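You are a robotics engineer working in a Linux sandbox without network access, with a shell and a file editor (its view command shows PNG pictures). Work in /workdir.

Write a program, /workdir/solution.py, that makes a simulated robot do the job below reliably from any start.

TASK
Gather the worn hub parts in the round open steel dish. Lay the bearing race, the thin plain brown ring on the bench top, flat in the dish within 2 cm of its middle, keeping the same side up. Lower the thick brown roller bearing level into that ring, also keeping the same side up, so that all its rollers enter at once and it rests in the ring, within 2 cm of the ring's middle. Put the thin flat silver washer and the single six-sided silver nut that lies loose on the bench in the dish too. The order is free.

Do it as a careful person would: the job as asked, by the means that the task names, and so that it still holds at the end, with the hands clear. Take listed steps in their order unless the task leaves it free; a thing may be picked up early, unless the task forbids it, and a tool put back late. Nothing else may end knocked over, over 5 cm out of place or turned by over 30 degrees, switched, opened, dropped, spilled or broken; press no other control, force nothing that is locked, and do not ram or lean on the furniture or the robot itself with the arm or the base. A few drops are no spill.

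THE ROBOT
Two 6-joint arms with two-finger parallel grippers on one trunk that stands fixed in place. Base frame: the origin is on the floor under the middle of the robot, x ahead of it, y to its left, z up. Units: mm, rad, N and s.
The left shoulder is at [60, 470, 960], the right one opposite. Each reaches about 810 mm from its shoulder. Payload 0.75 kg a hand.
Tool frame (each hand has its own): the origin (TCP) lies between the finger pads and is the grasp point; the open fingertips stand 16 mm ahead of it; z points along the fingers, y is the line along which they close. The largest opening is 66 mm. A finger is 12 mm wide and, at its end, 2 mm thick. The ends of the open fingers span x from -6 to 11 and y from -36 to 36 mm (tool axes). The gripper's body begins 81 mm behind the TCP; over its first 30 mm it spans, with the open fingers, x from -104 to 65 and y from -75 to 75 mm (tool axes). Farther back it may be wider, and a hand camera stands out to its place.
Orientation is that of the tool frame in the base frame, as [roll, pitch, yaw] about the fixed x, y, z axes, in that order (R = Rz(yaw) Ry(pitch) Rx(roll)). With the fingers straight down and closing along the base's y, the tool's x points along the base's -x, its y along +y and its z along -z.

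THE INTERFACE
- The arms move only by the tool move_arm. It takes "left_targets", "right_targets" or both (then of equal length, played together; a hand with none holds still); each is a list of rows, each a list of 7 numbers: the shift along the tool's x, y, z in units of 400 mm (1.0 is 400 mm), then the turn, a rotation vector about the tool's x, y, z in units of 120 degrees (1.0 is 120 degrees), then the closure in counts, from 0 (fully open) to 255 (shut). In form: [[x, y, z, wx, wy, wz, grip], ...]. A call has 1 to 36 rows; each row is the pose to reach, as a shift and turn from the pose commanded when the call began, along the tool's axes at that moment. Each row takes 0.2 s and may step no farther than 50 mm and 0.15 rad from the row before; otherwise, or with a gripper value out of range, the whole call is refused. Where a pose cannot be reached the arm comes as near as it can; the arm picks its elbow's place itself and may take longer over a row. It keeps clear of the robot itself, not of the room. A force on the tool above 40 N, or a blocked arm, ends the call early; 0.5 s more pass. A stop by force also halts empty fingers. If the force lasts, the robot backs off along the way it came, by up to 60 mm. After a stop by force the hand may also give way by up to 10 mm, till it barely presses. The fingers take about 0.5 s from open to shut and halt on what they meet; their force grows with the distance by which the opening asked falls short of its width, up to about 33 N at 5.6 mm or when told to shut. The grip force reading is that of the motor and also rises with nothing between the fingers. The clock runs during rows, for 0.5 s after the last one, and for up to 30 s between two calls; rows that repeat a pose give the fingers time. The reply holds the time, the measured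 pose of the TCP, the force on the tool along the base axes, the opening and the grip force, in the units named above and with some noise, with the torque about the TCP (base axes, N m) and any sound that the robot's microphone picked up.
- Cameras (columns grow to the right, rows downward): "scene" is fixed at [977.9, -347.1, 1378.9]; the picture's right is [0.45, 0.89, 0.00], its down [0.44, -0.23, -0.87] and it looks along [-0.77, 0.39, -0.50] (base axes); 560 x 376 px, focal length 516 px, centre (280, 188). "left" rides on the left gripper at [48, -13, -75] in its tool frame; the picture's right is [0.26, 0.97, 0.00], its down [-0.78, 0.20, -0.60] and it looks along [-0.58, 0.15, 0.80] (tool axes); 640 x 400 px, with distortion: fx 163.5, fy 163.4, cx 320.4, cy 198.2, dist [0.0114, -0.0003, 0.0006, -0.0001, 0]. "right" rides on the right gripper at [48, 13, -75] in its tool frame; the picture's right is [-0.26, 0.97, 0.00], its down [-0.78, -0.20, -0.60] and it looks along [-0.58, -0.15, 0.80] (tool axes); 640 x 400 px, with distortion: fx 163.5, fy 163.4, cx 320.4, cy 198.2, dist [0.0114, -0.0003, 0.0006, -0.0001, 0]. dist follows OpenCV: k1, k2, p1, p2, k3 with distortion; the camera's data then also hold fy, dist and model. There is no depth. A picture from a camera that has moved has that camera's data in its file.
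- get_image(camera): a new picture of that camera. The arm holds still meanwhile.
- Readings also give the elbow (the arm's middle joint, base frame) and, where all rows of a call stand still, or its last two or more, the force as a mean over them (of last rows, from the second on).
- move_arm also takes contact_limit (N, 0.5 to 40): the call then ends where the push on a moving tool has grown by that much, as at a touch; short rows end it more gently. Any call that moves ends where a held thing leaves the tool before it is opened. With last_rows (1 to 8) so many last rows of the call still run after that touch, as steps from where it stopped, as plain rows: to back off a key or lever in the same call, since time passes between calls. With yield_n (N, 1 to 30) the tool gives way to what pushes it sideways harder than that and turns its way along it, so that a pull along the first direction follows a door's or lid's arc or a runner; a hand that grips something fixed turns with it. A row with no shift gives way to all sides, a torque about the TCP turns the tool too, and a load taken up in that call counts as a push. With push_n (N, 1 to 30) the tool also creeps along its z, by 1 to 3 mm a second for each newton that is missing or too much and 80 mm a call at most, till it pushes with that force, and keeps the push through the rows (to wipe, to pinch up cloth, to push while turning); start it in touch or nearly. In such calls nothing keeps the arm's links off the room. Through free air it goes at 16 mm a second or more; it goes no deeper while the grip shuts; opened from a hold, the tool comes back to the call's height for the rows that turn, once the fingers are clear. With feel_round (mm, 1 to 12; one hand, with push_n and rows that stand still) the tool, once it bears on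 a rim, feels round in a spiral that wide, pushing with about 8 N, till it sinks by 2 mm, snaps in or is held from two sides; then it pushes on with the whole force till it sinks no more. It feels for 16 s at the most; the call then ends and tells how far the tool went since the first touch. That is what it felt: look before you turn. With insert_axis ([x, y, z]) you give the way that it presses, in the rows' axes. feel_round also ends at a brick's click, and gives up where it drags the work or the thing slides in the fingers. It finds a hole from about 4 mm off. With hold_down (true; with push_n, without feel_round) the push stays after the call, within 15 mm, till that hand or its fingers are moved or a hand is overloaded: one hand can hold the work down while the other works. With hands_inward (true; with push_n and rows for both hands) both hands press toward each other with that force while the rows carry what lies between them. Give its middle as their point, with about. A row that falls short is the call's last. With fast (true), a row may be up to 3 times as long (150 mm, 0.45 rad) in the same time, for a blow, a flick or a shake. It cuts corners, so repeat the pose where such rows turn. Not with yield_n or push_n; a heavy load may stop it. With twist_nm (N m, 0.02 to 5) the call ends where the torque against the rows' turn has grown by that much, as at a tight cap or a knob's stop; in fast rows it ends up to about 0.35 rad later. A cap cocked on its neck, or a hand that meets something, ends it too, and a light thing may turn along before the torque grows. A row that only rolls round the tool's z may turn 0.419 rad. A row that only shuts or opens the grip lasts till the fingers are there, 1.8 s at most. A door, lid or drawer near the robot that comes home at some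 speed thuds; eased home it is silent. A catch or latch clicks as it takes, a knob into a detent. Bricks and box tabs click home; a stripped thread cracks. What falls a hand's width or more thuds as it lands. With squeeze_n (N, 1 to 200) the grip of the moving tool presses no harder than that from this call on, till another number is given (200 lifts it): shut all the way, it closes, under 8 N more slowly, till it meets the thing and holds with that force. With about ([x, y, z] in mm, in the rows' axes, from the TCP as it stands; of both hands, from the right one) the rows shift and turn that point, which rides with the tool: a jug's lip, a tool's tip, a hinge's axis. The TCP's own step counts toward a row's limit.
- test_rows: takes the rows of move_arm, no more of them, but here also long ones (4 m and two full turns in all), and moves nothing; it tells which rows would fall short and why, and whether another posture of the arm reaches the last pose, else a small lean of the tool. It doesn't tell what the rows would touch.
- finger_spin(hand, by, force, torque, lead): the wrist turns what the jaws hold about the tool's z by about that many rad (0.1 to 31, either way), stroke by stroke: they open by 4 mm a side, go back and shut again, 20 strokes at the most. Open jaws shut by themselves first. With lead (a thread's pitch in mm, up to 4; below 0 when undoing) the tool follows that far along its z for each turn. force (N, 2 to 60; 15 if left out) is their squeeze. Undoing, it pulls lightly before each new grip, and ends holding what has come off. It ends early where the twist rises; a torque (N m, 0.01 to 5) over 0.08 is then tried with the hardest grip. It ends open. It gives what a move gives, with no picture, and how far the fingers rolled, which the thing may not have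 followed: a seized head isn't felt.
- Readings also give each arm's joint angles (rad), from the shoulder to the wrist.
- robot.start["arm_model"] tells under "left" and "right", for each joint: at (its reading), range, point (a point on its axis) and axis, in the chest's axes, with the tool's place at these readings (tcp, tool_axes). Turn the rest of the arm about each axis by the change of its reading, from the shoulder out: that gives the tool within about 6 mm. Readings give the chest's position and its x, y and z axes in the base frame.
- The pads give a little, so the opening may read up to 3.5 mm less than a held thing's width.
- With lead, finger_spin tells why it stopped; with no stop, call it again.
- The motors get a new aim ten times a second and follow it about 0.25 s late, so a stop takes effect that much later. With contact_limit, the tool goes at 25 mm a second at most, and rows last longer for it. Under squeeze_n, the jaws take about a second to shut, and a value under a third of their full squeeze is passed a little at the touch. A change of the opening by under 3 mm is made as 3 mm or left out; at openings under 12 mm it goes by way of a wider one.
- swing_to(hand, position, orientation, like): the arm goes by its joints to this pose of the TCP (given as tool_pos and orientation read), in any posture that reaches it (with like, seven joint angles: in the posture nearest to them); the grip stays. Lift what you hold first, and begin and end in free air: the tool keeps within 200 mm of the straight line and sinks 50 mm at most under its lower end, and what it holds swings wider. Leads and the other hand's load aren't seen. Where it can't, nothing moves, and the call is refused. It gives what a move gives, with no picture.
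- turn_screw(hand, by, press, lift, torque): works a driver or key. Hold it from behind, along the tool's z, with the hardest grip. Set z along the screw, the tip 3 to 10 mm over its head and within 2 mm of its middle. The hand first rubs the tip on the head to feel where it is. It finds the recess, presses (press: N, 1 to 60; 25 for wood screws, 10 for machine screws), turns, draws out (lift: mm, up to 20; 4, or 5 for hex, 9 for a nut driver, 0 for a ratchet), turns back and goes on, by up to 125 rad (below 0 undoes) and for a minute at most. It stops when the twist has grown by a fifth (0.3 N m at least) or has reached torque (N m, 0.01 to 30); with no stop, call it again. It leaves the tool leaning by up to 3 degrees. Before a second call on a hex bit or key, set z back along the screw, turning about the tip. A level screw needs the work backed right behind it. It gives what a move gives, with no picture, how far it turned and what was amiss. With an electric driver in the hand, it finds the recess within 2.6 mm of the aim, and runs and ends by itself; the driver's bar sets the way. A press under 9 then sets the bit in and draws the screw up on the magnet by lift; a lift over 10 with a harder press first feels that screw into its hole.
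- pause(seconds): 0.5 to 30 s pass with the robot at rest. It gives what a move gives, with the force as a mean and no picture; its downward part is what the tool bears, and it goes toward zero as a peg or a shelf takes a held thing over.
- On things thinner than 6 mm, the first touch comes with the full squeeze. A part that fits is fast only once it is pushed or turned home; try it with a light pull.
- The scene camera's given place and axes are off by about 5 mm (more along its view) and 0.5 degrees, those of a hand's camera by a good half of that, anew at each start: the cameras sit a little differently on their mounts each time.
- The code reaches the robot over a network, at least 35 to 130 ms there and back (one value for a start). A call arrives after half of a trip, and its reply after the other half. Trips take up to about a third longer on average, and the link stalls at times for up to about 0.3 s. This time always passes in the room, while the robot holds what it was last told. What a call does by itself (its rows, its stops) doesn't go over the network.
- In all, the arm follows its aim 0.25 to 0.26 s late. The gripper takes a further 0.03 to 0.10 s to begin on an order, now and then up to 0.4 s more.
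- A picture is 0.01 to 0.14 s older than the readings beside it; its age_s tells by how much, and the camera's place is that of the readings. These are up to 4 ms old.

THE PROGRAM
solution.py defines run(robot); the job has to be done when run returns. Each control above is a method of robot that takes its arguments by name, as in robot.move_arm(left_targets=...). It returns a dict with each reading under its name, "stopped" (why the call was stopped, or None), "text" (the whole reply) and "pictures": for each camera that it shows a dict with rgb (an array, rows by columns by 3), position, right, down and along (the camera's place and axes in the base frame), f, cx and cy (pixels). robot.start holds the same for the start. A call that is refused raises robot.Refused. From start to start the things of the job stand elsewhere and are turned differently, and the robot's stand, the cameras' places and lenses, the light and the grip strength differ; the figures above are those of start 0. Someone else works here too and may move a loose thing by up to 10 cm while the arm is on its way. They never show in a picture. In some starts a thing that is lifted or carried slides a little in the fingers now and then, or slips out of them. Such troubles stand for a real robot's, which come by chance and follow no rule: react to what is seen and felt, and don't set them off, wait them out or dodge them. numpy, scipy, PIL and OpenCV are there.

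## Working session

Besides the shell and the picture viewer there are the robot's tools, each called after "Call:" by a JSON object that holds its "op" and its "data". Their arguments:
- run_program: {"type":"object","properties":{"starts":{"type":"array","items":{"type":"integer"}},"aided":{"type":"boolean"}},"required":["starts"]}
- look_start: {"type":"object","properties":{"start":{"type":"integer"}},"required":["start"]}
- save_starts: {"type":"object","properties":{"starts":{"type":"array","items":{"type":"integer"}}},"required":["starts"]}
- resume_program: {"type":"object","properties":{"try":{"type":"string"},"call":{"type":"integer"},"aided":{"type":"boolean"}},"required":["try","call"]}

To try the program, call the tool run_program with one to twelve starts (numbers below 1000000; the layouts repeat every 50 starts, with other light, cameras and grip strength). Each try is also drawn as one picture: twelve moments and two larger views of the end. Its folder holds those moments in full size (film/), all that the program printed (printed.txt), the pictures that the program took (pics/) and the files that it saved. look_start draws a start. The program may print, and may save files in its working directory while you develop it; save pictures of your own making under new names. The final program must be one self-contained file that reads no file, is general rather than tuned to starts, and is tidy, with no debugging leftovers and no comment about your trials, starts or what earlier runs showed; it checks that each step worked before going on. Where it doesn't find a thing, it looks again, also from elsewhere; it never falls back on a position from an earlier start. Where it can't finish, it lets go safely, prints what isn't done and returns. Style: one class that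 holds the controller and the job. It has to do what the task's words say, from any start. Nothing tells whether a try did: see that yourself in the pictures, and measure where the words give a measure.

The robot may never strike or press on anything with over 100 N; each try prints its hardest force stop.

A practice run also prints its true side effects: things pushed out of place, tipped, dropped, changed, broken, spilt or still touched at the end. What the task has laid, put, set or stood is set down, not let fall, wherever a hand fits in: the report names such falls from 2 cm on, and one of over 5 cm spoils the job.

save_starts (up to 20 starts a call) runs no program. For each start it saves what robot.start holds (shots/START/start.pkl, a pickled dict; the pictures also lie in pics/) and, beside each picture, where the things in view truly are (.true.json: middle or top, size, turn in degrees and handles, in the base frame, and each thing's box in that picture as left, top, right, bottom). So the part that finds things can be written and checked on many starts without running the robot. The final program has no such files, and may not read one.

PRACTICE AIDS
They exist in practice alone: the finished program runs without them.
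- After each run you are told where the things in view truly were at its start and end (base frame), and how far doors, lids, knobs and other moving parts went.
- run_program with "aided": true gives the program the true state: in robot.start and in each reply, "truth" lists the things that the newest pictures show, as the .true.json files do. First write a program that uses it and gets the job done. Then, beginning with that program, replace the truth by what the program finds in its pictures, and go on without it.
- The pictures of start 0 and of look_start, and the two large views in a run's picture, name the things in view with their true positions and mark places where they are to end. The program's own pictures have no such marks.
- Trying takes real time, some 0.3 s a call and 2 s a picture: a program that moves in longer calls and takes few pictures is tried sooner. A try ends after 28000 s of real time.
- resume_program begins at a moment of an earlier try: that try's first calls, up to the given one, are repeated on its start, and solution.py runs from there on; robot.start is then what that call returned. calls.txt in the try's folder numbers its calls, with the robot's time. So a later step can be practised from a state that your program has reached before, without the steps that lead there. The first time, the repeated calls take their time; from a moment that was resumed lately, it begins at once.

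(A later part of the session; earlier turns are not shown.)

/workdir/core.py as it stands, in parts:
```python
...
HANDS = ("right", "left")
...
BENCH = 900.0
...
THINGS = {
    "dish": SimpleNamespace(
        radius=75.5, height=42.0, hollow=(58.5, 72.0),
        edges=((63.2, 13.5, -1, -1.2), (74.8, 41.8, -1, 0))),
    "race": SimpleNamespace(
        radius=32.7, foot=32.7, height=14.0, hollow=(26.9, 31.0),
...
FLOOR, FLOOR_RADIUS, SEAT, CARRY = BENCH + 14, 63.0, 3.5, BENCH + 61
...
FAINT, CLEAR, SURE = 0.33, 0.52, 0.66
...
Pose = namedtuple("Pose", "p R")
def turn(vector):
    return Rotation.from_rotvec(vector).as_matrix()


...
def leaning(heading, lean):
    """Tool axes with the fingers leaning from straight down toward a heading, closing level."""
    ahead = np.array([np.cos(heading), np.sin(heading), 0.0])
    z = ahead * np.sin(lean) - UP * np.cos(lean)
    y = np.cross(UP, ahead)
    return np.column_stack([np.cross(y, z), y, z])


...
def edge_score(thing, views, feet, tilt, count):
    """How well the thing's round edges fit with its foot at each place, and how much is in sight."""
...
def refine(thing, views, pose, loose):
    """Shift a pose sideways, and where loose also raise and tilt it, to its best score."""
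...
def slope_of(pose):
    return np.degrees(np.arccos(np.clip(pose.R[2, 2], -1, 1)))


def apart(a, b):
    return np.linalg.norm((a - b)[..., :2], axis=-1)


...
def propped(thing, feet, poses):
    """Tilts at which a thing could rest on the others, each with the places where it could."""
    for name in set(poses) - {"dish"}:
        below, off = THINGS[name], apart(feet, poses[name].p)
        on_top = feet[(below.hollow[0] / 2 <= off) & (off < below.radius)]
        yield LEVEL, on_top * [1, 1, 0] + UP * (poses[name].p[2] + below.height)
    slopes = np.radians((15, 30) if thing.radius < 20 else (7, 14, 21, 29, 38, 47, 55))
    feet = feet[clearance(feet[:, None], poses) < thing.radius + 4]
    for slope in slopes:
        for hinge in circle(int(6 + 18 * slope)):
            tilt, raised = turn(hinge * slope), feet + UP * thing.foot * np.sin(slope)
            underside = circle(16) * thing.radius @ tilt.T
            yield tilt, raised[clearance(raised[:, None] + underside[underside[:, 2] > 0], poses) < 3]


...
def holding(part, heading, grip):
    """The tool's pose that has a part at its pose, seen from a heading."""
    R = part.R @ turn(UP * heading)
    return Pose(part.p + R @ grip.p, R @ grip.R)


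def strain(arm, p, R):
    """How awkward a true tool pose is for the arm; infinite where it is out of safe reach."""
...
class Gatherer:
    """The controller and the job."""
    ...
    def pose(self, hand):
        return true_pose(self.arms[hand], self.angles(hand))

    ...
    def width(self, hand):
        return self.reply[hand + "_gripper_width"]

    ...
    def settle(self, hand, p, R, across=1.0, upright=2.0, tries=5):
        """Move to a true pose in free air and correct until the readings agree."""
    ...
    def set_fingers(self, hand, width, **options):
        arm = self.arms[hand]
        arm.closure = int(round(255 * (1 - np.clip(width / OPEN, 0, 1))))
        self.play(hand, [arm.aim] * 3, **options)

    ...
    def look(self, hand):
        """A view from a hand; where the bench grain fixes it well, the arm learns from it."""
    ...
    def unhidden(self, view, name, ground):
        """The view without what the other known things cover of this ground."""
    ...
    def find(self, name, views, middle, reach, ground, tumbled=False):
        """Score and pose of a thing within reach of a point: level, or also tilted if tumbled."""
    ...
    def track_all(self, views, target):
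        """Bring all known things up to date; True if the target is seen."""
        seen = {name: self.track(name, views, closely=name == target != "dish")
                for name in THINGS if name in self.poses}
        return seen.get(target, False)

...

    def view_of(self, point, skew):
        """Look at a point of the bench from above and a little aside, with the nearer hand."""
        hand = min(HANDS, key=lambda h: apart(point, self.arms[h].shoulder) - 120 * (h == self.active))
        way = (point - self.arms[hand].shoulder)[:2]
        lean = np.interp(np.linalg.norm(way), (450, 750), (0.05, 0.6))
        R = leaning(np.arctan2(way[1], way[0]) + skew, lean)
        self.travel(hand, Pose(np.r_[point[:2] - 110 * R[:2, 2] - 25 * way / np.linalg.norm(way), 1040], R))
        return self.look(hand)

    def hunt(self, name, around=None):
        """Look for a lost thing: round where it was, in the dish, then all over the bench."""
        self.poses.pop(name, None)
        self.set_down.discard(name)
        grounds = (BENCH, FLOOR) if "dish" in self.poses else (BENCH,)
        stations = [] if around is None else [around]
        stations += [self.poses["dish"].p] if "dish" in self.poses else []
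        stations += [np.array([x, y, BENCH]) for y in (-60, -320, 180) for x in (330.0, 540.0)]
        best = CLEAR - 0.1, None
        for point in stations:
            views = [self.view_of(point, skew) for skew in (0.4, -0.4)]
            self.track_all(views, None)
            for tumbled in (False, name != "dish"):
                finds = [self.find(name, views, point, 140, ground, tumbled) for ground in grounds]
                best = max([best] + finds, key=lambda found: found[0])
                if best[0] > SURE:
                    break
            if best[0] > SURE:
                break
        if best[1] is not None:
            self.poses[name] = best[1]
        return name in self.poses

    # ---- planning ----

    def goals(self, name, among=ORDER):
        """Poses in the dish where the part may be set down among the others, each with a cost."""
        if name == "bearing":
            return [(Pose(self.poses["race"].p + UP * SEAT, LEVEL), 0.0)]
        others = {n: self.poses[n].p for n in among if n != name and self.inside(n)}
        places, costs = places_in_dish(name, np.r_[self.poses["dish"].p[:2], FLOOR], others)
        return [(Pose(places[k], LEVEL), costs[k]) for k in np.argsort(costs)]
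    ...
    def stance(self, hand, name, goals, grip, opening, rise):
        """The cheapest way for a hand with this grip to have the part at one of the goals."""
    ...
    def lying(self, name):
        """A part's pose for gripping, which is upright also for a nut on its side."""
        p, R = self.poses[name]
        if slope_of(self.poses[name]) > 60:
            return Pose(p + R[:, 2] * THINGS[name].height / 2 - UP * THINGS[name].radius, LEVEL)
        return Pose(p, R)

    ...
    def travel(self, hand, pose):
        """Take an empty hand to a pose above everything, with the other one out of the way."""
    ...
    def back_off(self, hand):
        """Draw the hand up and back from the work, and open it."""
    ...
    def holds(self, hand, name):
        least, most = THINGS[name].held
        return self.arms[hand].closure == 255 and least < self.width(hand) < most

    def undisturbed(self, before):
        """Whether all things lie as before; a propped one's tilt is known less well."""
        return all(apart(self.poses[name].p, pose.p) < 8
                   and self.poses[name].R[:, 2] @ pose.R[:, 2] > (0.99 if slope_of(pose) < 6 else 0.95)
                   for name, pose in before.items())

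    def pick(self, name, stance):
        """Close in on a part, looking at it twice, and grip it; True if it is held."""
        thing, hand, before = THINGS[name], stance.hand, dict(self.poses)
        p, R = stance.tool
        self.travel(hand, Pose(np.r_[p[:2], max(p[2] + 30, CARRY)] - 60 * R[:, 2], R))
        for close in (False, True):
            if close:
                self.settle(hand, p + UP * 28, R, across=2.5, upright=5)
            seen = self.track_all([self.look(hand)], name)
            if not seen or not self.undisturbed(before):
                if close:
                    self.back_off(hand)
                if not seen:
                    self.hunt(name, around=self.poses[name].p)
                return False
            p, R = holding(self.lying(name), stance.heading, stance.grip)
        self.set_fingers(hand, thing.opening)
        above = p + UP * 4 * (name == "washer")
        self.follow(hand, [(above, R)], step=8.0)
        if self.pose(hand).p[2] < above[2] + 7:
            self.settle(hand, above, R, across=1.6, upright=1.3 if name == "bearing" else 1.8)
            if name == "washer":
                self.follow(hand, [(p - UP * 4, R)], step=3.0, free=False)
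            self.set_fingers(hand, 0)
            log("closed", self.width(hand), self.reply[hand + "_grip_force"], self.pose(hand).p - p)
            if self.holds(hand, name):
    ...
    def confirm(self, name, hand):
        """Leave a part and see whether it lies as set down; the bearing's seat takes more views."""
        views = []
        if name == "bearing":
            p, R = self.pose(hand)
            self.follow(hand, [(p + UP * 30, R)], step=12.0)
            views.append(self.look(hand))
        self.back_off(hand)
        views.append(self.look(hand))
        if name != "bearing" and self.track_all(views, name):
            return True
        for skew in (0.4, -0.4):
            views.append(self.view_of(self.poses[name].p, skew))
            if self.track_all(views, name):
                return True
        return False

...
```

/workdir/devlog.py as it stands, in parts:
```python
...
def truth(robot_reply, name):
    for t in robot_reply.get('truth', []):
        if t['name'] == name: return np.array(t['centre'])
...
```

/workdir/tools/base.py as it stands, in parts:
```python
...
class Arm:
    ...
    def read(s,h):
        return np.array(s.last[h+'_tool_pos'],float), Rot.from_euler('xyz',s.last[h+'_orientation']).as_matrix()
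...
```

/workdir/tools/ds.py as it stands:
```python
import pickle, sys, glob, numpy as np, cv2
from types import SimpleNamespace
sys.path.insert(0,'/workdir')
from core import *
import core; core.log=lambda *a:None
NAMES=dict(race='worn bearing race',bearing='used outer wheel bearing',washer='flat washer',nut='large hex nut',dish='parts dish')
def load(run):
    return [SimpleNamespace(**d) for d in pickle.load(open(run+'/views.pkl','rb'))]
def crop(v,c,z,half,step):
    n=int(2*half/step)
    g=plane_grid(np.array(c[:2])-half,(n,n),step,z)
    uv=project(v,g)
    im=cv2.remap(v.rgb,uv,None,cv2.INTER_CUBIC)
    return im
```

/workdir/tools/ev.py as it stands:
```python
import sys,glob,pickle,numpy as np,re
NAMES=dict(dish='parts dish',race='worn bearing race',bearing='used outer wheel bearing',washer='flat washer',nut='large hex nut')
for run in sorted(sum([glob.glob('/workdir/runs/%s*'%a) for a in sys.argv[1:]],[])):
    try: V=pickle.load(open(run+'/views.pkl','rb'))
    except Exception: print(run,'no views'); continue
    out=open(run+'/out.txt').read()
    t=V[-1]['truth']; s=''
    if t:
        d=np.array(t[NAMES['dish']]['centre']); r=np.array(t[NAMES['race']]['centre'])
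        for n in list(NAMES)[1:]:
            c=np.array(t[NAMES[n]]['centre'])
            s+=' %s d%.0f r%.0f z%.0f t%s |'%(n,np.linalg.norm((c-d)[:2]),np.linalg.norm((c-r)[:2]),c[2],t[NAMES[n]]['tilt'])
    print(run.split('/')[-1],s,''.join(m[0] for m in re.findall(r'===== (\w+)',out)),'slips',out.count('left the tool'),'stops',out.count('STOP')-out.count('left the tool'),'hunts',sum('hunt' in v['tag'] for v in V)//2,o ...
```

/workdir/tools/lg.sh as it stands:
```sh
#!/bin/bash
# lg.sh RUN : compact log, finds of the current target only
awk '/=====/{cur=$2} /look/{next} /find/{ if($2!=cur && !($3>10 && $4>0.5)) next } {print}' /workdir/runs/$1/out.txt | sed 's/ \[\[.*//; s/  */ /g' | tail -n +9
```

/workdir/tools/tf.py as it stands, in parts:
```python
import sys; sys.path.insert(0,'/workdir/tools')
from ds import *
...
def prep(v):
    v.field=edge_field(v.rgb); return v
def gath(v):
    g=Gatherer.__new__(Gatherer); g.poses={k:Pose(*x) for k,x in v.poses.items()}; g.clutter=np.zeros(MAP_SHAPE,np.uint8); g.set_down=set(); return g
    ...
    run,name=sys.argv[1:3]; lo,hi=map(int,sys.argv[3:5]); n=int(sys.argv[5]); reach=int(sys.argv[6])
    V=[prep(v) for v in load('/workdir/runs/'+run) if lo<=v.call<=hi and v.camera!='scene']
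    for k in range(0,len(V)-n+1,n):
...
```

```bash
cd /workdir && cat > /tmp/a.py <<'E'
import sys; sys.path.insert(0,'/workdir/tools')
from tf import *
T=THINGS['race']
for run,lo,hi,d in (('025_start151',128,142,92),('025_start152',100,116,158),('025_start153',105,119,115)):
    V=[prep(v) for v in load('/workdir/runs/'+run) if lo<=v.call<=hi and 'hunt' in v.tag]
    t=V[0].truth[NAMES['race']]; R=turn(np.radians(t['tilt'])*np.array([-np.sin(np.radians(d)),np.cos(np.radians(d)),0])); P=Pose(np.array(t['centre'])+[1,-1.7,0]-7*R[:,2],R)
    g=gath(V[0]); ims=[]
    s,P=refine(T,V[:4],P,True)
    for v in V:
        u=g.unhidden(v,'race',BENCH)
        a=edge_score(T,[v],P.p[None],P.R,48); b=edge_score(T,[u],P.p[None],P.R,48)
        print(run,v.call,'unmasked %.2f seen %.2f  masked %.2f seen %.2f'%(a[0][0],a[1][0],b[0][0],b[1][0]),'facing %.2f'%((v.p-P.p)@P.R[:,2]/np.linalg.norm(v.p-P.p)))
    for k in range(0,len(V)-1,2): print('  pair %.2f'%edge_score(T,V[k:k+2],P.p[None],P.R,48)[0][0])
E
python3 /tmp/a.py
```

```text
025_start151 128 unmasked 0.05 seen 0.03  masked 0.03 seen 0.02 facing 0.11
025_start151 130 unmasked 0.33 seen 0.19  masked 0.28 seen 0.15 facing 0.34
025_start151 132 unmasked -0.00 seen 0.01  masked 0.00 seen 0.00 facing -0.09
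025_start151 134 unmasked 0.00 seen 0.02  masked -0.00 seen 0.02 facing 0.11
025_start151 136 unmasked 0.01 seen 0.00  masked 0.00 seen 0.00 facing 0.16
025_start151 138 unmasked 0.18 seen 0.08  masked 0.15 seen 0.06 facing 0.25
025_start151 140 unmasked 0.06 seen 0.02  masked 0.05 seen 0.02 facing 0.09
025_start151 142 unmasked 0.44 seen 0.26  masked 0.38 seen 0.22 facing 0.38
  pair 0.33
  pair 0.00
  pair 0.18
  pair 0.45
025_start152 105 unmasked 0.32 seen 0.26  masked 0.30 seen 0.20 facing 0.43
025_start152 107 unmasked 0.40 seen 0.37  masked 0.28 seen 0.24 facing 0.67
025_start152 109 unmasked 0.19 seen 0.08  masked 0.19 seen 0.07 facing 0.25
025_start152 111 unmasked 0.59 seen 0.60  masked 0.52 seen 0.42 facing 0.56
025_start152 113 unmasked 0.44 seen 0.27  masked 0.41 seen 0.23 facing 0.63
025_start152 115 unmasked 0.42 seen 0.44  masked 0.30 seen 0.23 facing 0.79
  pair 0.46
  pair 0.60
  pair 0.53
025_start153 105 unmasked 0.21 seen 0.11  masked 0.17 seen 0.08 facing 0.22
025_start153 107 unmasked 0.53 seen 0.33  masked 0.51 seen 0.23 facing 0.50
025_start153 109 unmasked -0.00 seen 0.00  masked 0.00 seen 0.00 facing -0.04
025_start153 111 unmasked 0.19 seen 0.08  masked 0.17 seen 0.07 facing 0.22
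025_start153 113 unmasked 0.05 seen 0.02  masked 0.05 seen 0.02 facing 0.26
025_start153 115 unmasked 0.30 seen 0.20  masked 0.29 seen 0.14 facing 0.41
025_start153 117 unmasked 0.00 seen 0.01  masked 0.00 seen 0.00 facing -0.08
025_start153 119 unmasked 0.28 seen 0.13  masked 0.19 seen 0.09 facing 0.30
  pair 0.54
  pair 0.18
  pair 0.31
  pair 0.28
```

```bash
cd /workdir && python3 - <<'E'
s=open('core.py').read()
def rep(a,b,n=1):
    global s
    assert s.count(a)==n,(a,s.count(a)); s=s.replace(a,b)
rep('''        """Look for a lost thing: round where it was, in the dish, then all over the bench."""
''','''        """Look for a lost thing: round where it was, in and beside the dish, then all over the bench."""
''')
rep('''        stations += [self.poses["dish"].p] if "dish" in self.poses else []
''','''        if "dish" in self.poses:
            middle = self.poses["dish"].p
            stations += [middle] + [middle + (p - middle) * 170 / apart(p, middle)
                                    for p in stations if 20 < apart(p, middle) < 130]
''')
open('core.py','w').write(s)
E
cat > inject.py <<'E'


_carry = Gatherer.carry
_rng = np.random.default_rng()
DROPS = Counter(race=1, bearing=1)
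RANGE = dict(washer=(0, 90), nut=(0, 90), race=(60, 80), bearing=(5, 12))
def carry(self, hand, stance):
    name = CUR[0]
    if DROPS[name] > 0 and stance.goal.p[2] > BENCH + 5 and self.holds(hand, name):
        DROPS[name] -= 1
        p = self.pose(hand).p; d = (p - stance.tool.p) * [1, 1, 0]; n = np.linalg.norm(d)
        base = self.poses['race' if name == 'bearing' else 'dish'].p
        off = (base - stance.goal.p) * [1, 1, 0] + d / (n + 1e-6) * _rng.uniform(*RANGE[name])
        _carry(self, hand, SimpleNamespace(tool=Pose(stance.tool.p + off, stance.tool.R), goal=stance.goal))
        print('   INJECT', name, off, 'from dish', apart(stance.goal.p + off, self.poses['dish'].p))
        self.set_fingers(hand, self.width(hand) + 9); self.set_fingers(hand, 0)
        return False
    return _carry(self, hand, stance)
Gatherer.carry = carry
E
cat core.py devlog.py inject.py > solution.py; python3 -m pyflakes core.py 2>/dev/null | grep -v "'log'"
```

```text
(no output)
```

Call:
{"op": "run_program", "data": {"starts": [151], "aided": true}}

```text
start 151: the program ran to its end; ended at 386 s after 172 calls; force stops 0; side effects: old race tipped; old race doesn't lie flat; picture: runs/026_start151/film.png
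truly, at the start (base frame, mm): worn bearing race middle [498.0, 2.0, 907.0], turned 44.0 degrees; dish top [519.0, -144.0, 914.0], turned -175.0 degrees; used outer wheel bearing middle [471.0, -275.0, 908.0], turned -37.0 degrees; flat washer middle [384.0, -27.0, 901.0], turned -93.0 degrees; parts dish middle [519.0, -144.0, 921.0], turned -175.0 degrees; large hex nut middle [370.0, -200.0, 905.0], turned -90.0 degrees; red shop rag middle [430.0, 529.0, 903.0], its own corners [[311.0, 644.0, 901.0], [316.0, 417.0, 901.0], [549.0, 418.0, 901.0], [550.0, 644.0, 901.0]], 97% lying open; grease brush middle [398.0, 363.0, 904.0], turned -89.0 degrees; hub dust cap middle [610.0, 530.0, 920.0], turned -90.0 degrees; hub dust cap middle [630.0, 620.0, 920.0], turned -90.0 degrees
truly, at the end (base frame, mm): worn bearing race middle [519.0, -52.0, 929.0], turned 36.0 degrees; dish top [519.0, -144.0, 914.0], turned -175.0 degrees; used outer wheel bearing middle [471.0, -275.0, 908.0], turned -37.0 degrees; parts dish middle [519.0, -144.0, 921.0], turned -175.0 degrees; grease brush middle [398.0, 363.0, 904.0], turned -89.0 degrees; red shop rag middle [430.0, 529.0, 903.0], its own corners [[311.0, 644.0, 901.0], [316.0, 417.0, 901.0], [549.0, 418.0, 901.0], [550.0, 644.0, 901.0]], 97% lying open; hand ratchet drive square middle [550.0, 310.0, 921.0], turned to -0.0 degrees (shut 0.0, open 360.0); hand ratchet reverse lever middle [546.0, 281.0, 919.0], turned to -30.0 degrees (shut -30.0, open 30.0); hand ratchet middle [550.0, 218.0, 910.0], turned -90.0 degrees; hub dust cap middle [610.0, 530.0, 920.0], turned -90.0 degrees; short socket middle [641.0, -496.0, 918.0], turned -103.0 degrees; short socket middle [633.0, -524.0, 918.0], turned -105.0 degrees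; short socket middle [625.0, -550.0, 918.0], turned -109.0 degrees; cordless ratchet drive square middle [680.0, 350.0, 931.0], turned to 0.0 degrees (shut 0.0, open 360.0); short socket middle [604.0, -616.0, 917.0], turned -107.0 degrees; cordless ratchet reverse lever middle [676.0, 319.0, 929.0], turned to -30.0 degrees (shut -30.0, open 30.0)
truly, parts that move: hand ratchet reverse lever turns from -30 (shut) to 30 (open) degrees: -30 at the start, -30 to -30 on the way, -30 at the end; hand ratchet drive square turns from 0 (shut) to 360 (open) degrees: -0 at the start, -0 to -0 on the way, -0 at the end; cordless ratchet trigger slides from 0 (shut) to 4 (open) mm: -0 at the start, -0 to -0 on the way, -0 at the end; cordless ratchet reverse lever turns from -30 (shut) to 30 (open) degrees: -30 at the start, -30 to -30 on the way, -30 at the end; cordless ratchet drive square turns from 0 (shut) to 360 (open) degrees: 0 at the start, 0 to 0 on the way, 0 at the end
Not in place: race, bearing
```

```bash
cd /workdir && python3 tools/ev.py 026; tools/lg.sh 026_start151 | awk '/INJECT/{f=1} f' | cut -c1-150 | head -90
```

```text
026_start151  race d92 r0 z929 t50 | bearing d140 r228 z908 t0 | washer d44 r111 z915 t0 | nut d44 r135 z919 t0 | wwnrrr slips 0 stops 0 hunts 23 Not in place: race, bearing
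 INJECT race [-25.8 74. -0. ] from dish 77.62011627142698
 73 t130 r to [ 455.9 -65.9 1046.6] err [0.4 0.2 1.5] [-0. 0.1 -0. ] el 1.23 F [ 0 0 -8] w 13.0 0.0
 75 t134 r to [ 452. -97. 1040.] err [ 1. -0.2 2.5] [ 0.2 -0.4 0.1] el 1.03 F [-18 -14 -10] w 65.9 0.1
 77 t138 r to [ 432.9 -77.9 1040. ] err [0.8 0.1 1.1] [ 0.2 -0. -0.2] el 1.02 F [-14 -18 -9] w 65.9 0.0
 find race 140 0.15 [ 480.1 -110.2 900. ] 0.00
 find race 140 0.30 [ 516.7 -108.4 914. ] 0.00
 find race 140 0.31 [520.5 -58.6 924.6] 49.65
 find race 140 0.30 [ 516.7 -108.4 914. ] 0.00
 79 t145 r to [ 484.2 -183.2 1040. ] err [-0.2 0.9 1.2] [-0. -0.4 -0.2] el 1.13 F [-14 -7 -6] w 65.9 0.1
 81 t149 r to [ 471.7 -165.4 1040. ] err [ 0.4 -0.4 0.1] [ 0.1 0. -0. ] el 1.13 F [-16 -14 -9] w 65.9 0.1
 find race 140 0.35 [ 472.4 -274.7 900. ] 0.00
 find race 140 0.36 [ 527.6 -180.2 914. ] 0.00
 find race 140 0.35 [ 472.4 -274.7 900. ] 0.00
 find race 140 0.36 [ 527.6 -180.2 914. ] 0.00
 83 t160 r to [ 432.3 -43.8 1040. ] err [-0.1 -1. 1.1] [ 0.2 -0.1 0. ] el 0.93 F [-18 -17 -9] w 65.9 0.0
 85 t163 r to [ 408.1 -23.7 1040. ] err [0.3 0.3 0.1] [0. 0.1 0.2] el 0.92 F [-10 -16 -7] w 65.9 0.1
 find race 140 0.21 [ 471.2 -112.7 900. ] 0.00
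 find race 140 0.21 [ 502.4 -116.8 914. ] 0.00
 find race 140 0.40 [520.6 -58.7 924.8] 50.16
 find race 140 0.27 [ 524.3 -111. 917.1] 7.07
 87 t170 r to [ 313.8 -94.3 1040. ] err [ 0.5 -0.6 -1.6] [-0.2 0.1 -0.1] el 1.32 F [12 16 3] w 65.9 0.0
 89 t174 r to [ 304.9 -88.5 1040. ] err [ 0.1 -0.9 0.1] [-0.1 -0.1 -0.2] el 1.32 F [ -7 -14 -6] w 65.9 0.1
 find race 140 0.19 [350. 22.1 900. ] 0.00
 find race 140 -9.00 None None
 find race 140 0.19 [350. 22.1 900. ] 0.00
 find race 140 -9.00 None None
 91 t179 r to [ 502.6 -112.9 1040. ] err [-0.8 0.5 0.1] [-0.1 -0. -0.2] el 0.91 F [-22 -13 -11] w 65.9 0.1
 93 t183 r to [ 481.9 -88.6 1040. ] err [0.4 0.6 0.6] [-0. -0.1 0.2] el 0.90 F [-18 -18 -10] w 65.9 0.1
 find race 140 0.18 [ 608.7 -145.2 900. ] 0.00
 find race 140 0.23 [ 485. -133.9 914. ] 0.00
 find race 140 0.38 [519.3 -59.1 926.6] 50.23
 find race 140 0.29 [ 487.2 -163.3 926.3] 22.66
 95 t192 r to [ 304.8 -336.5 1040. ] err [-0.7 -0.6 -1. ] [-0. -0. -0.] el 1.95 F [11 8 3] w 65.9 0.0
 97 t196 r to [ 302.7 -332.7 1040. ] err [ 0.5 -0.1 -0.2] [-0.1 -0.1 -0. ] el 1.94 F [-8 -6 -6] w 65.9 0.1
 find race 140 0.21 [ 321.4 -441.6 900. ] 0.00
 find race 140 -9.00 None None
 find race 140 0.21 [ 467.9 -276.3 903.3] 5.60
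 find race 140 -9.00 None None
 99 t201 r to [ 503.8 -337.9 1040. ] err [-0.2 -0.3 0.6] [-0.1 -0.2 0. ] el 1.29 F [-18 -4 -7] w 65.9 0.0
 101 t205 r to [ 500.1 -325.9 1040. ] err [0.1 0.5 0.8] [-0.1 -0.1 0.1] el 1.28 F [-14 -5 -6] w 65.9 0.0
 find race 140 0.25 [ 474.8 -275.1 900. ] 0.00
 find race 140 0.17 [ 527.8 -180.6 914. ] 0.00
 find race 140 0.25 [ 474.8 -275.1 900. ] 0.00
 find race 140 0.23 [ 533.6 -181.8 931.7] 32.12
 103 t211 r to [ 330. -400. 1100.] err [-0. 0.8 -0.3] [0.1 0.1 0.1] el 1.77 F [12 4 6] w 65.9 0.0
 104 t214 l to [ 308. 200.5 1040. ] err [ 0.5 -0.8 0.5] [-0.3 0.1 -0.3] el 1.65 F [-8 11 -7] w 66.0 0.1
 106 t218 l to [ 311.1 203.5 1040. ] err [-0.8 0.4 -0.1] [-0. 0.1 0.1] el 1.66 F [ 8 -10 2] w 66.0 0.1
 find race 140 0.23 [348.6 145.3 900. ] 0.00
 find race 140 -9.00 None None
 find race 140 0.23 [348.6 145.3 900. ] 0.00
 find race 140 -9.00 None None
 108 t223 l to [ 491.3 196.9 1040. ] err [0.1 0.2 0.6] [ 0.1 -0.2 -0.1] el 1.14 F [-18 12 -9] w 66.0 0.2
 110 t227 l to [ 502.4 215.2 1040. ] err [ 0.4 -0.2 -0. ] [-0.2 0.1 0.2] el 1.14 F [-13 6 -5] w 66.0 0.2
 find race 140 0.22 [420.6 246.4 900. ] 0.00
 find race 140 -9.00 None None
 find race 140 0.22 [420.6 246.4 900. ] 0.00
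 find race 140 -9.00 None None
 HUNT race None TRUE [519.0, -52.0, 929.0] 50 [890.0, 969.0]
 ===== race 2 False
 112 t231 l to [ 330. 400. 1100.] err [0.3 0.5 0.3] [ 0.1 -0.1 -0.1] el 1.78 F [12 -4 6] w 66.0 0.0
 113 t234 r to [ 484.3 -183.7 1040. ] err [ 1.2 -0.1 0.5] [ 0.2 0. -0. ] el 1.13 F [-18 -11 -8] w 65.9 0.0
 115 t238 r to [ 471.8 -166. 1040. ] err [0.2 0. 0.1] [-0. -0. 0.2] el 1.13 F [-12 -10 -5] w 65.9 0.1
 find race 140 0.33 [ 473.3 -274.5 900. ] 0.00
 find race 140 0.37 [ 527.9 -180.2 914. ] 0.00
 find race 140 0.33 [ 473.3 -274.5 900. ] 0.00
 find race 140 0.37 [ 527.9 -180.2 914. ] 0.00
 117 t249 r to [ 313.8 -94.3 1040. ] err [ 0.8 -0.5 1.9] [ 0. 0.1 -0.4] el 1.31 F [-2 -2 -8] w 65.9 0.1
 119 t253 r to [ 304.9 -88.5 1040. ] err [-0.4 -0.1 -1. ] [-0.1 0.2 -0.1] el 1.32 F [ -9 -16 -8] w 65.9 0.0
 find race 140 0.19 [350.2 22.4 900. ] 0.00
 find race 140 -9.00 None None
 find race 140 0.19 [350.2 22.4 900. ] 0.00
 find race 140 -9.00 None None
 121 t258 r to [ 502.6 -112.9 1040. ] err [-0.9 -0.3 -1. ] [-0.1 -0.2 0. ] el 0.93 F [-21 -14 -9] w 65.9 0.1
 123 t262 r to [ 481.9 -88.6 1040. ] err [-0.2 0.4 0.1] [0. 0.2 0.2] el 0.91 F [-18 -18 -10] w 65.9 0.0
 find race 140 0.22 [511.1 -61.7 900. ] 0.00
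 find race 140 0.20 [ 485.7 -148.6 914. ] 0.00
 find race 140 0.35 [519.7 -59. 926.2] 50.03
 find race 140 0.30 [ 486.7 -162.3 927. ] 22.82
 125 t272 r to [ 304.8 -336.5 1040. ] err [-0.9 0.3 -1.5] [-0.1 0. 0. ] el 1.95 F [10 8 4] w 65.9 0.0
 127 t276 r to [ 302.7 -332.7 1040. ] err [ 0.2 -0.5 0.2] [-0.2 0.3 0.2] el 1.94 F [-8 -6 -6] w 65.9 0.1
 find race 140 0.19 [ 220.1 -274.7 900. ] 0.00
 find race 140 -9.00 None None
 find race 140 0.22 [ 467.6 -276.4 904. ] 4.92
 find race 140 -9.00 None None
 129 t281 r to [ 503.8 -337.9 1040. ] err [-0.2 1.3 0.9] [ 0. -0.1 -0.1] el 1.29 F [-17 -3 -8] w 65.9 0.0
 131 t285 r to [ 500.1 -325.9 1040. ] err [ 0.1 -0.5 0.9] [-0.1 -0.2 0.2] el 1.29 F [-10 -5 -4] w 65.9 0.1
 find race 140 0.25 [ 474.9 -277.3 900. ] 0.00
 find race 140 0.19 [ 527.9 -181.3 914. ] 0.00
 find race 140 0.25 [ 474.9 -277.3 900. ] 0.00
 find race 140 0.23 [ 528.5 -181.4 926.8] 23.72
```

```bash
cd /workdir && python3 - <<'E'
s=open('core.py').read()
def rep(a,b,n=1):
    global s
    assert s.count(a)==n,(a,s.count(a)); s=s.replace(a,b)
a=s.index('    def view_of(self'); b=s.index('    # ---- planning')
s=s[:a]+'''    def nearer_hand(self, point):
        return min(HANDS, key=lambda h: apart(point, self.arms[h].shoulder) - 120 * (h == self.active))

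    def view_of(self, hand, point, skew):
        """Look at a point of the bench from above and a little aside."""
        way = (point - self.arms[hand].shoulder)[:2]
        lean = np.interp(np.linalg.norm(way), (450, 750), (0.05, 0.6))
        R = leaning(np.arctan2(way[1], way[0]) + skew, lean)
        self.travel(hand, Pose(np.r_[point[:2] - 110 * R[:2, 2] - 25 * way / np.linalg.norm(way), 1040], R))
        return self.look(hand)

    def hunt(self, name, around=None):
        """Look for a lost thing: round where it was, at the dish from both sides, then all over."""
        self.poses.pop(name, None)
        self.set_down.discard(name)
        grounds = (BENCH, FLOOR) if "dish" in self.poses else (BENCH,)
        stations = [] if around is None else [(around, False)]
        stations += [(self.poses["dish"].p, True)] if "dish" in self.poses else []
        stations += [(np.array([x, y, BENCH]), False) for y in (-60, -320, 180) for x in (330, 540)]
        best = CLEAR - 0.1, None
        for point, both_hands in stations:
            hands = sorted(HANDS, key=lambda h: h != self.active) if both_hands else [self.nearer_hand(point)]
            views = [self.view_of(hand, point, skew) for hand in hands for skew in (0.4, -0.4)]
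            self.track_all(views, None)
            for tumbled in (False, name != "dish"):
                finds = [self.find(name, views, point, 140, ground, tumbled) for ground in grounds]
                best = max([best] + finds, key=lambda found: found[0])
                if best[0] > SURE:
                    break
            if best[0] > SURE:
                break
        if best[1] is not None:
            self.poses[name] = best[1]
        return name in self.poses

'''+s[b:]
rep('views.append(self.view_of(self.poses[name].p, skew))','views.append(self.view_of(hand, self.poses[name].p, skew))')
open('core.py','w').write(s)
E
cat core.py devlog.py inject.py > solution.py; python3 -m pyflakes core.py 2>/dev/null | grep -v "'log'"
```

```text
(no output)
```

Call:
{"op": "run_program", "data": {"starts": [151], "aided": true}}

```text
start 151: the program ran to its end; ended at 1472 s after 570 calls; force stops 3, the hardest at 40 N; side effects: old race tipped; old race doesn't lie flat; picture: runs/027_start151/film.png
truly, at the start (base frame, mm): worn bearing race middle [498.0, 2.0, 907.0], turned 44.0 degrees; dish top [519.0, -144.0, 914.0], turned -175.0 degrees; used outer wheel bearing middle [471.0, -275.0, 908.0], turned -37.0 degrees; flat washer middle [384.0, -27.0, 901.0], turned -93.0 degrees; parts dish middle [519.0, -144.0, 921.0], turned -175.0 degrees; large hex nut middle [370.0, -200.0, 905.0], turned -90.0 degrees; red shop rag middle [430.0, 529.0, 903.0], its own corners [[311.0, 644.0, 901.0], [316.0, 417.0, 901.0], [549.0, 418.0, 901.0], [550.0, 644.0, 901.0]], 97% lying open; grease brush middle [398.0, 363.0, 904.0], turned -89.0 degrees; hub dust cap middle [610.0, 530.0, 920.0], turned -90.0 degrees; hub dust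 cap middle [630.0, 620.0, 920.0], turned -90.0 degrees
truly, at the end (base frame, mm): worn bearing race middle [478.0, -74.0, 933.0], turned 49.0 degrees; dish top [519.0, -145.0, 914.0], turned -174.0 degrees; used outer wheel bearing middle [471.0, -275.0, 908.0], turned -37.0 degrees; parts dish middle [519.0, -145.0, 921.0], turned -174.0 degrees; grease brush middle [398.0, 363.0, 904.0], turned -89.0 degrees; red shop rag middle [430.0, 529.0, 903.0], its own corners [[311.0, 644.0, 901.0], [316.0, 417.0, 901.0], [549.0, 418.0, 901.0], [550.0, 644.0, 901.0]], 97% lying open; hand ratchet drive square middle [550.0, 310.0, 921.0], turned to -0.0 degrees (shut 0.0, open 360.0); hand ratchet reverse lever middle [546.0, 281.0, 919.0], turned to -30.0 degrees (shut -30.0, open 30.0); hand ratchet middle [550.0, 218.0, 910.0], turned -90.0 degrees; hub dust cap middle [610.0, 530.0, 920.0], turned -90.0 degrees; short socket middle [641.0, -496.0, 918.0], turned -103.0 degrees; short socket middle [633.0, -524.0, 918.0], turned -105.0 degrees; short socket middle [625.0, -550.0, 918.0], turned -109.0 degrees; cordless ratchet drive square middle [680.0, 350.0, 931.0], turned to 0.0 degrees (shut 0.0, open 360.0); cordless ratchet reverse lever middle [676.0, 319.0, 929.0], turned to -30.0 degrees (shut -30.0, open 30.0); short socket middle [604.0, -616.0, 917.0], turned -107.0 degrees
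truly, parts that move: hand ratchet reverse lever turns from -30 (shut) to 30 (open) degrees: -30 at the start, -30 to -30 on the way, -30 at the end; hand ratchet drive square turns from 0 (shut) to 360 (open) degrees: -0 at the start, -0 to -0 on the way, -0 at the end; cordless ratchet trigger slides from 0 (shut) to 4 (open) mm: -0 at the start, -0 to -0 on the way, -0 at the end; cordless ratchet reverse lever turns from -30 (shut) to 30 (open) degrees: -30 at the start, -30 to -30 on the way, -30 at the end; cordless ratchet drive square turns from 0 (shut) to 360 (open) degrees: 0 at the start, 0 to 0 on the way, 0 at the end
Not in place: race, bearing
```

```bash
cd /workdir && python3 tools/ev.py 027; tools/lg.sh 027_start151 | awk '/INJECT/{f=1} f' | cut -c1-150 | grep -v -E "find race 140 (-9|0\.[012])" | head -100
```

```text
027_start151  race d82 r0 z933 t68 | bearing d139 r201 z908 t0 | washer d40 r80 z915 t0 | nut d43 r117 z919 t0 | wnrrrrrrrrrrrr slips 0 stops 3 hunts 107 Not in place: race, bearing
 INJECT race [-26.5 63.4 -0. ] from dish 67.63797259783863
 65 t117 r to [ 457.7 -76.6 1046.3] err [ 0. -0.2 1.4] [ 0.4 0. -0.1] el 1.28 F [ 2 1 -9] w 13.0 0.0
 67 t120 r to [ 453.7 -106.4 1040. ] err [0.3 0.8 0.6] [ 0. -0.2 0. ] el 1.04 F [-17 -13 -9] w 65.9 0.0
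 69 t124 r to [ 435.5 -87.6 1040. ] err [ 0.1 -0. 0.6] [ 0.2 0.3 -0.1] el 1.04 F [-15 -17 -9] w 65.9 0.2
 71 t132 r to [ 484.3 -183.2 1040. ] err [ 0.2 -0.5 0.6] [ 0.1 -0.1 -0.1] el 1.14 F [-18 -9 -7] w 65.9 0.0
 73 t135 r to [ 471.8 -165.4 1040. ] err [ 0.1 -0.2 0.4] [-0.1 -0.2 -0.1] el 1.13 F [-16 -14 -9] w 65.9 0.0
 75 t140 r to [ 330. -400. 1100.] err [-0.4 1.5 -0.8] [-0.3 -0.2 0.1] el 1.77 F [12 5 6] w 65.9 0.1
 76 t145 l to [ 420.9 -41.8 1040. ] err [-0. -0.5 1.2] [-0.3 0.1 -0. ] el 0.78 F [-14 26 -10] w 66.0 0.1
 78 t148 l to [ 448.5 -21.2 1040. ] err [ 1.2 -0.1 1.9] [0. 0.1 0.2] el 0.76 F [-22 21 -11] w 66.0 0.1
 find race 140 0.30 [502.4 -67. 900. ] 0.00
 find race 140 0.62 [499.3 -65.1 928.5] 62.03
 80 t160 l to [ 292.5 -15.7 1040. ] err [ 1.3 -1.5 0.7] [-0.4 -0.2 -0.2] el 1.04 F [ 2 -4 4] w 66.0 0.0
 82 t164 l to [ 316.2 -3.7 1040. ] err [0.3 0.3 0.4] [-0.2 0. 0.2] el 1.05 F [-13 19 -10] w 66.0 0.1
 84 t169 l to [ 457.4 2.8 1040. ] err [-1. -0.6 0.9] [-0.1 0. -0.2] el 0.78 F [-17 24 -10] w 66.0 0.1
 86 t173 l to [ 485.6 28.4 1040. ] err [0.7 0.5 0.8] [-0. -0.1 0.2] el 0.79 F [-22 19 -12] w 66.0 0.1
 find race 140 0.36 [500.5 -66.8 900. ] 0.00
 find race 140 0.60 [498.8 -65.9 928.2] 59.68
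 find race 140 0.33 [ 482.8 -149.1 927.3] 15.90
 88 t182 l to [ 330. 400. 1100.] err [-2.5 -0.4 0. ] [ 0.1 -0.4 0.2] el 1.79 F [12 -4 6] w 66.0 0.0
 89 t184 r to [ 304.8 -336.5 1040. ] err [-1. -0.7 -0.3] [ 0.1 0.2 -0.2] el 1.95 F [ 1 -1 6] w 65.9 0.0
 91 t188 r to [ 302.7 -332.7 1040. ] err [ 0.8 -0.7 0. ] [-0.4 0. -0.1] el 1.94 F [-6 -6 -5] w 65.9 0.0
 93 t192 r to [ 503.8 -337.9 1040. ] err [-0.3 1. 0.8] [-0. -0.1 -0.1] el 1.29 F [-17 -4 -7] w 65.9 0.0
 95 t196 r to [ 500.1 -325.9 1040. ] err [0.9 0.1 0. ] [0.2 0. 0.1] el 1.28 F [-17 -6 -8] w 65.9 0.0
 97 t202 r to [ 330. -400. 1100.] err [-1. 0.1 -0.7] [-0.3 0. 0. ] el 1.77 F [11 5 6] w 65.9 0.1
 98 t205 l to [ 308. 200.5 1040. ] err [ 0.2 0.7 -0.4] [-0.2 0.2 -0.1] el 1.65 F [-9 11 -6] w 66.0 0.0
 100 t209 l to [ 311.1 203.5 1040. ] err [-0.1 0.2 2.6] [-0.1 -0.1 0.2] el 1.65 F [-3 2 -8] w 66.0 0.0
 102 t214 l to [ 491.3 196.9 1040. ] err [ 0.7 -0.8 -0.2] [ 0.4 0. -0. ] el 1.13 F [-18 12 -9] w 66.0 0.1
 104 t218 l to [ 502.4 215.2 1040. ] err [-0. -0.1 0.7] [-0.2 -0. -0. ] el 1.15 F [-16 7 -8] w 66.0 0.0
 HUNT race [499.3 -65.1 928.5] 62 TRUE [497.0, -61.0, 931.0] 56 [894.0, 969.0]
 ===== race 2 False
 plan race 6.73 ('right', array([27., 27.]), '1.0 5.7')
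 106 t222 l to [ 330. 400. 1100.] err [-0.4 -0.7 -0.2] [ 0.3 -0.1 -0.2] el 1.78 F [10 -4 4] w 66.0 0.0
 107 t226 r to [ 460.1 -42.8 1014.5] err [-0.1 0. 1.3] [ 0.3 0.1 -0.1] el 1.02 F [-16 -19 -6] w 65.9 0.0
 find race 7 0.46 [498.3 -69.5 928.4] 53.23
 109 t231 r to [482.6 -37.9 945.3] err [-7. -1.4 -6.7] [-2.7 0.3 0.9] el 0.39 F [ -7 -13 10] w 64.8 0.0
 STOP 110 move_arm stopped in row 2 (right hand): the force on the tool passed its limit at 40 N (the readings are from after the stop); the commanded
 110 t232 r to [482.6 -37.9 945.3] err [-7.5 -1.1 -6.1] [-3.2 -0.3 1. ] el 0.40 F [-3 -5 0] w 65.8 0.1
 111 t233 r to [482.6 -37.9 945.3] err [-7.9 -1.2 -6.9] [-3.1 -0.1 0.6] el 0.36 F [ 1 6 15] w 64.6 0.0
 STOP 112 move_arm stopped in row 2 (right hand): the force on the tool passed its limit at 40 N (the readings are from after the stop); the commanded
 112 t234 r to [482.6 -37.9 945.3] err [-8.4 -1.3 -5.9] [-3.2 -0.3 1.2] el 0.43 F [-10 -22 -1] w 65.9 0.1
 113 t235 r to [482.6 -37.9 945.3] err [-8.1 -1. -7.1] [-3.2 -0.1 0.6] el 0.35 F [-10 -11 13] w 64.6 0.0
 find race 7 0.56 [496. -64.4 925.9] 53.15
 STOP 116 move_arm stopped in row 4 (right hand): the force on the tool passed its limit at 40 N (the readings are from after the stop); the commanded
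 116 t239 r to [481. -32.5 915.1] err [-13.5 -17.9 15.9] [-4.4 -1.7 0.5] el 0.38 F [-11 -21 2] w 24.7 0.1
 117 t242 r to [ 407.7 -66. 1012. ] err [ 1.4 0.3 -11.4] [-0.6 0.5 0.1] el 0.79 F [14 29 0] w 24.6 0.0
 119 t247 r to [ 463.7 -112.7 1040. ] err [ 0.3 0.4 -1.2] [-0.4 -0.5 -0.2] el 1.04 F [-19 -14 -9] w 65.8 0.0
 121 t251 r to [ 445.5 -93.1 1040. ] err [ 0.6 -0.1 -1.4] [-0.1 -0.3 -0. ] el 1.04 F [-15 -18 -9] w 65.8 0.0
 123 t259 r to [ 484.4 -183. 1040. ] err [ 0.1 0.7 -0.5] [-0.4 -0.3 -0.2] el 1.13 F [-18 -10 -9] w 65.8 0.0
 125 t263 r to [ 471.8 -165.2 1040. ] err [ 0.1 -0.2 -1.3] [ 0.1 0. -0. ] el 1.14 F [-16 -14 -9] w 65.8 0.1
 127 t268 r to [ 330. -400. 1100.] err [-0.6 0.1 -2.6] [-0.2 0.2 -0. ] el 1.78 F [12 4 6] w 65.8 0.0
 128 t273 l to [ 421. -41.7 1040. ] err [-0.9 -1.9 -3.5] [-0.2 0.7 -0.3] el 0.79 F [-14 26 -9] w 66.0 0.1
 130 t277 l to [ 448.6 -21.1 1040. ] err [ 0.6 -1.3 -1.3] [ 0.2 0.2 -0.2] el 0.77 F [-2 2 3] w 66.0 0.1
 find race 140 0.35 [ 473.1 -274.6 900. ] 0.00
 find race 140 0.40 [474.7 -80.4 927.3] 54.42
 132 t289 l to [ 292.5 -15.7 1040. ] err [ 0.4 -0.2 -0.4] [-0.3 0.4 -0.2] el 1.05 F [ 0 4 -9] w 66.0 0.0
 134 t293 l to [ 316.2 -3.7 1040. ] err [ 0.5 -0.3 -0.7] [-0. 0.1 0.1] el 1.05 F [-14 19 -9] w 66.0 0.0
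 136 t299 l to [ 457.4 2.8 1040. ] err [-0.2 -1.4 -1.3] [-0.1 0.2 -0.2] el 0.79 F [-16 24 -10] w 66.0 0.1
 138 t303 l to [ 485.6 28.4 1040. ] err [ 1. -0.8 -0.1] [0.1 0.1 0.2] el 0.77 F [-23 18 -11] w 66.0 0.2
 find race 140 0.34 [479.6 -90.2 900. ] 0.00
 find race 140 0.43 [477.9 -81.4 920.2] 37.54
 find race 140 0.34 [ 485.5 -157.7 922.9] 16.78
 140 t312 l to [ 330. 400. 1100.] err [ 0.2 -1.1 -0.3] [ 0.2 -0.1 -0.3] el 1.78 F [12 -4 6] w 66.0 0.0
 141 t315 r to [ 304.8 -336.5 1040. ] err [-0.3 -0.4 -0.9] [-0.1 -0.4 0.2] el 1.95 F [1 0 7] w 65.8 0.1
 143 t318 r to [ 302.7 -332.7 1040. ] err [ 0.2 -0. -0.9] [-0.2 0.1 0.2] el 1.94 F [-5 -3 -4] w 65.8 0.0
 145 t323 r to [ 503.8 -337.9 1040. ] err [ 0.3 -0. 0.4] [ 0. -0.1 -0.1] el 1.29 F [-18 -4 -8] w 65.8 0.0
 147 t327 r to [ 500.1 -325.9 1040. ] err [ 0.7 -0.5 0.1] [-0.1 -0. 0.1] el 1.28 F [-11 -5 -3] w 65.8 0.0
 149 t333 r to [ 330. -400. 1100.] err [ 0.5 -0.1 -1.2] [0.2 0.2 0.1] el 1.77 F [12 4 5] w 65.8 0.0
 150 t335 l to [ 308. 200.5 1040. ] err [ 0.2 0.3 -0.7] [-0. 0. -0.1] el 1.65 F [-8 10 -5] w 66.0 0.0
 152 t339 l to [ 311.1 203.5 1040. ] err [-0.2 0.4 0.2] [ 0. -0.1 0.1] el 1.66 F [ 0 -1 -9] w 66.0 0.1
 154 t344 l to [ 491.3 196.9 1040. ] err [ 0.2 0.7 -0.3] [ 0. 0.3 -0. ] el 1.14 F [-18 12 -10] w 66.0 0.0
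 156 t348 l to [ 502.4 215.2 1040. ] err [ 0.3 0.4 -0. ] [0.3 0. 0.3] el 1.14 F [-19 8 -9] w 66.0 0.0
 HUNT race [477.9 -81.4 920.2] 38 TRUE [478.0, -74.0, 933.0] 68 [888.0, 978.0]
 ===== race 3 False
 plan race 7.06 ('right', array([33., 33.]), '0.9 6.1')
 158 t352 l to [ 330. 400. 1100.] err [ 0.6 0.7 -0.7] [ 0.1 -0.1 -0.2] el 1.78 F [12 -4 7] w 66.0 0.1
 159 t356 r to [ 423.3 -45.1 1012.3] err [0.4 0.6 1.1] [ 0.6 0.2 -0.2] el 0.78 F [-14 -26 -8] w 65.8 0.1
 find race 7 0.29 [474. -85. 920.6] 37.48
 161 t360 r to [ 447.5 -125.3 1040. ] err [ 0.2 -0.2 -1.2] [-0.1 -0.3 0. ] el 1.12 F [18 16 4] w 65.8 0.1
 163 t364 r to [ 431.9 -108.5 1040. ] err [ 0.3 -0.2 1.2] [ 0. 0.2 -0. ] el 1.10 F [-14 -17 -9] w 65.8 0.0
 find race 140 0.31 [ 527.4 -177.4 914. ] 0.00
 find race 140 0.31 [ 527.4 -177.4 914. ] 0.00
 165 t372 r to [ 484.2 -183.5 1040. ] err [-0.2 0.9 0.7] [-0. -0. -0.1] el 1.13 F [-18 -10 -8] w 65.8 0.2
 167 t376 r to [ 471.7 -165.8 1040. ] err [-0.2 -0.7 0.7] [-0. -0.2 0.1] el 1.14 F [-13 -11 -7] w 65.8 0.2
 169 t380 r to [ 330. -400. 1100.] err [-0.3 0. -0.4] [-0.1 0.1 -0. ] el 1.77 F [12 4 7] w 65.8 0.1
 170 t385 l to [ 420.6 -41.9 1040. ] err [-0.6 -0.2 1.5] [-0.3 0.3 -0.2] el 0.79 F [-14 24 -10] w 66.0 0.1
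 172 t389 l to [ 448.2 -21.4 1040. ] err [1. 0.1 0.7] [ 0. -0.1 0.1] el 0.78 F [-21 20 -11] w 66.0 0.1
 find race 140 0.31 [ 469.7 -277.3 900. ] 0.00
 find race 140 0.40 [474.8 -80.8 928. ] 53.63
 174 t402 l to [ 292.5 -15.7 1040. ] err [ 0.4 -0.2 0.7] [-0.3 0.2 -0.2] el 1.04 F [-4 11 -3] w 66.0 0.0
 176 t406 l to [ 316.2 -3.7 1040. ] err [ 0.1 0.8 -0.8] [-0. 0. 0.2] el 1.05 F [-13 19 -10] w 66.0 0.0
 find race 140 0.30 [472.5 -79.8 922.3] 43.27
 178 t412 l to [ 457.4 2.8 1040. ] err [-0.6 -0.9 -0.3] [-0.2 0.2 -0.2] el 0.79 F [-17 23 -11] w 66.0 0.0
 180 t416 l to [ 485.6 28.4 1040. ] err [ 0.4 -0.2 0.7] [ 0.3 -0.1 0.2] el 0.77 F [-24 19 -10] w 66.0 0.1
 find race 140 0.36 [479.5 -90.7 900. ] 0.00
 find race 140 0.42 [478.2 -80.8 919.8] 36.36
 find race 140 0.33 [ 485.6 -157.4 922.4] 15.92
 182 t425 l to [ 330. 400. 1100.] err [-1.6 0.2 0.4] [ 0.3 -0.3 -0.3] el 1.79 F [12 -5 6] w 66.0 0.0
 183 t428 r to [ 304.8 -336.5 1040. ] err [-0.5 -1. 1.4] [-0.1 -0.1 -0.2] el 1.94 F [1 1 7] w 65.8 0.1
 185 t432 r to [ 302.7 -332.7 1040. ] err [ 0.3 -0.4 0.3] [-0.2 0. 0.2] el 1.94 F [-7 -6 -6] w 65.8 0.1
 187 t436 r to [ 503.8 -337.9 1040. ] err [-0.1 0.9 0.1] [ 0.1 0. -0.1] el 1.29 F [-18 -5 -8] w 65.8 0.0
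```

```bash
cd /workdir && python3 - <<'E'
s=open('core.py').read()
def rep(a,b,n=1):
    global s
    assert s.count(a)==n,(a,s.count(a)); s=s.replace(a,b)
rep('(7, 14, 21, 29, 38, 47, 55))','(7, 14, 21, 29, 38, 49, 60))')
rep('''        if slope_of(self.poses[name]) > 60:
''','''        if name == "nut" and slope_of(self.poses[name]) > 60:
''')
a=s.index('    def pick(self'); b=s.index('        self.set_fingers(hand, thing.opening)\n        above')
s=s[:a]+'''    def pick(self, name, stance):
        """Close in on a part, looking at it twice, and grip it; True if it is held."""
        thing, hand, before = THINGS[name], stance.hand, dict(self.poses)
        p, R = stance.tool
        self.travel(hand, Pose(np.r_[p[:2], max(p[2] + 30, CARRY)] - 60 * R[:, 2], R))
        for close in (False, True):
            if close:
                self.settle(hand, p + self.lying(name).R[:, 2] * 28, R, across=2.5, upright=5)
            seen = self.track_all([self.look(hand)], name)
            p, R = holding(self.lying(name), stance.heading, stance.grip)
            if not (seen and self.undisturbed(before) and strain(self.arms[hand], p, R) < stance.cost + 4):
                if close:
                    self.back_off(hand)
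                if not seen:
                    self.hunt(name, around=self.poses[name].p)
                return False
'''+s[b:]
open('core.py','w').write(s)
E
cat core.py devlog.py inject.py > solution.py; python3 -m pyflakes core.py 2>/dev/null | grep -v "'log'"
```

```text
(no output)
```

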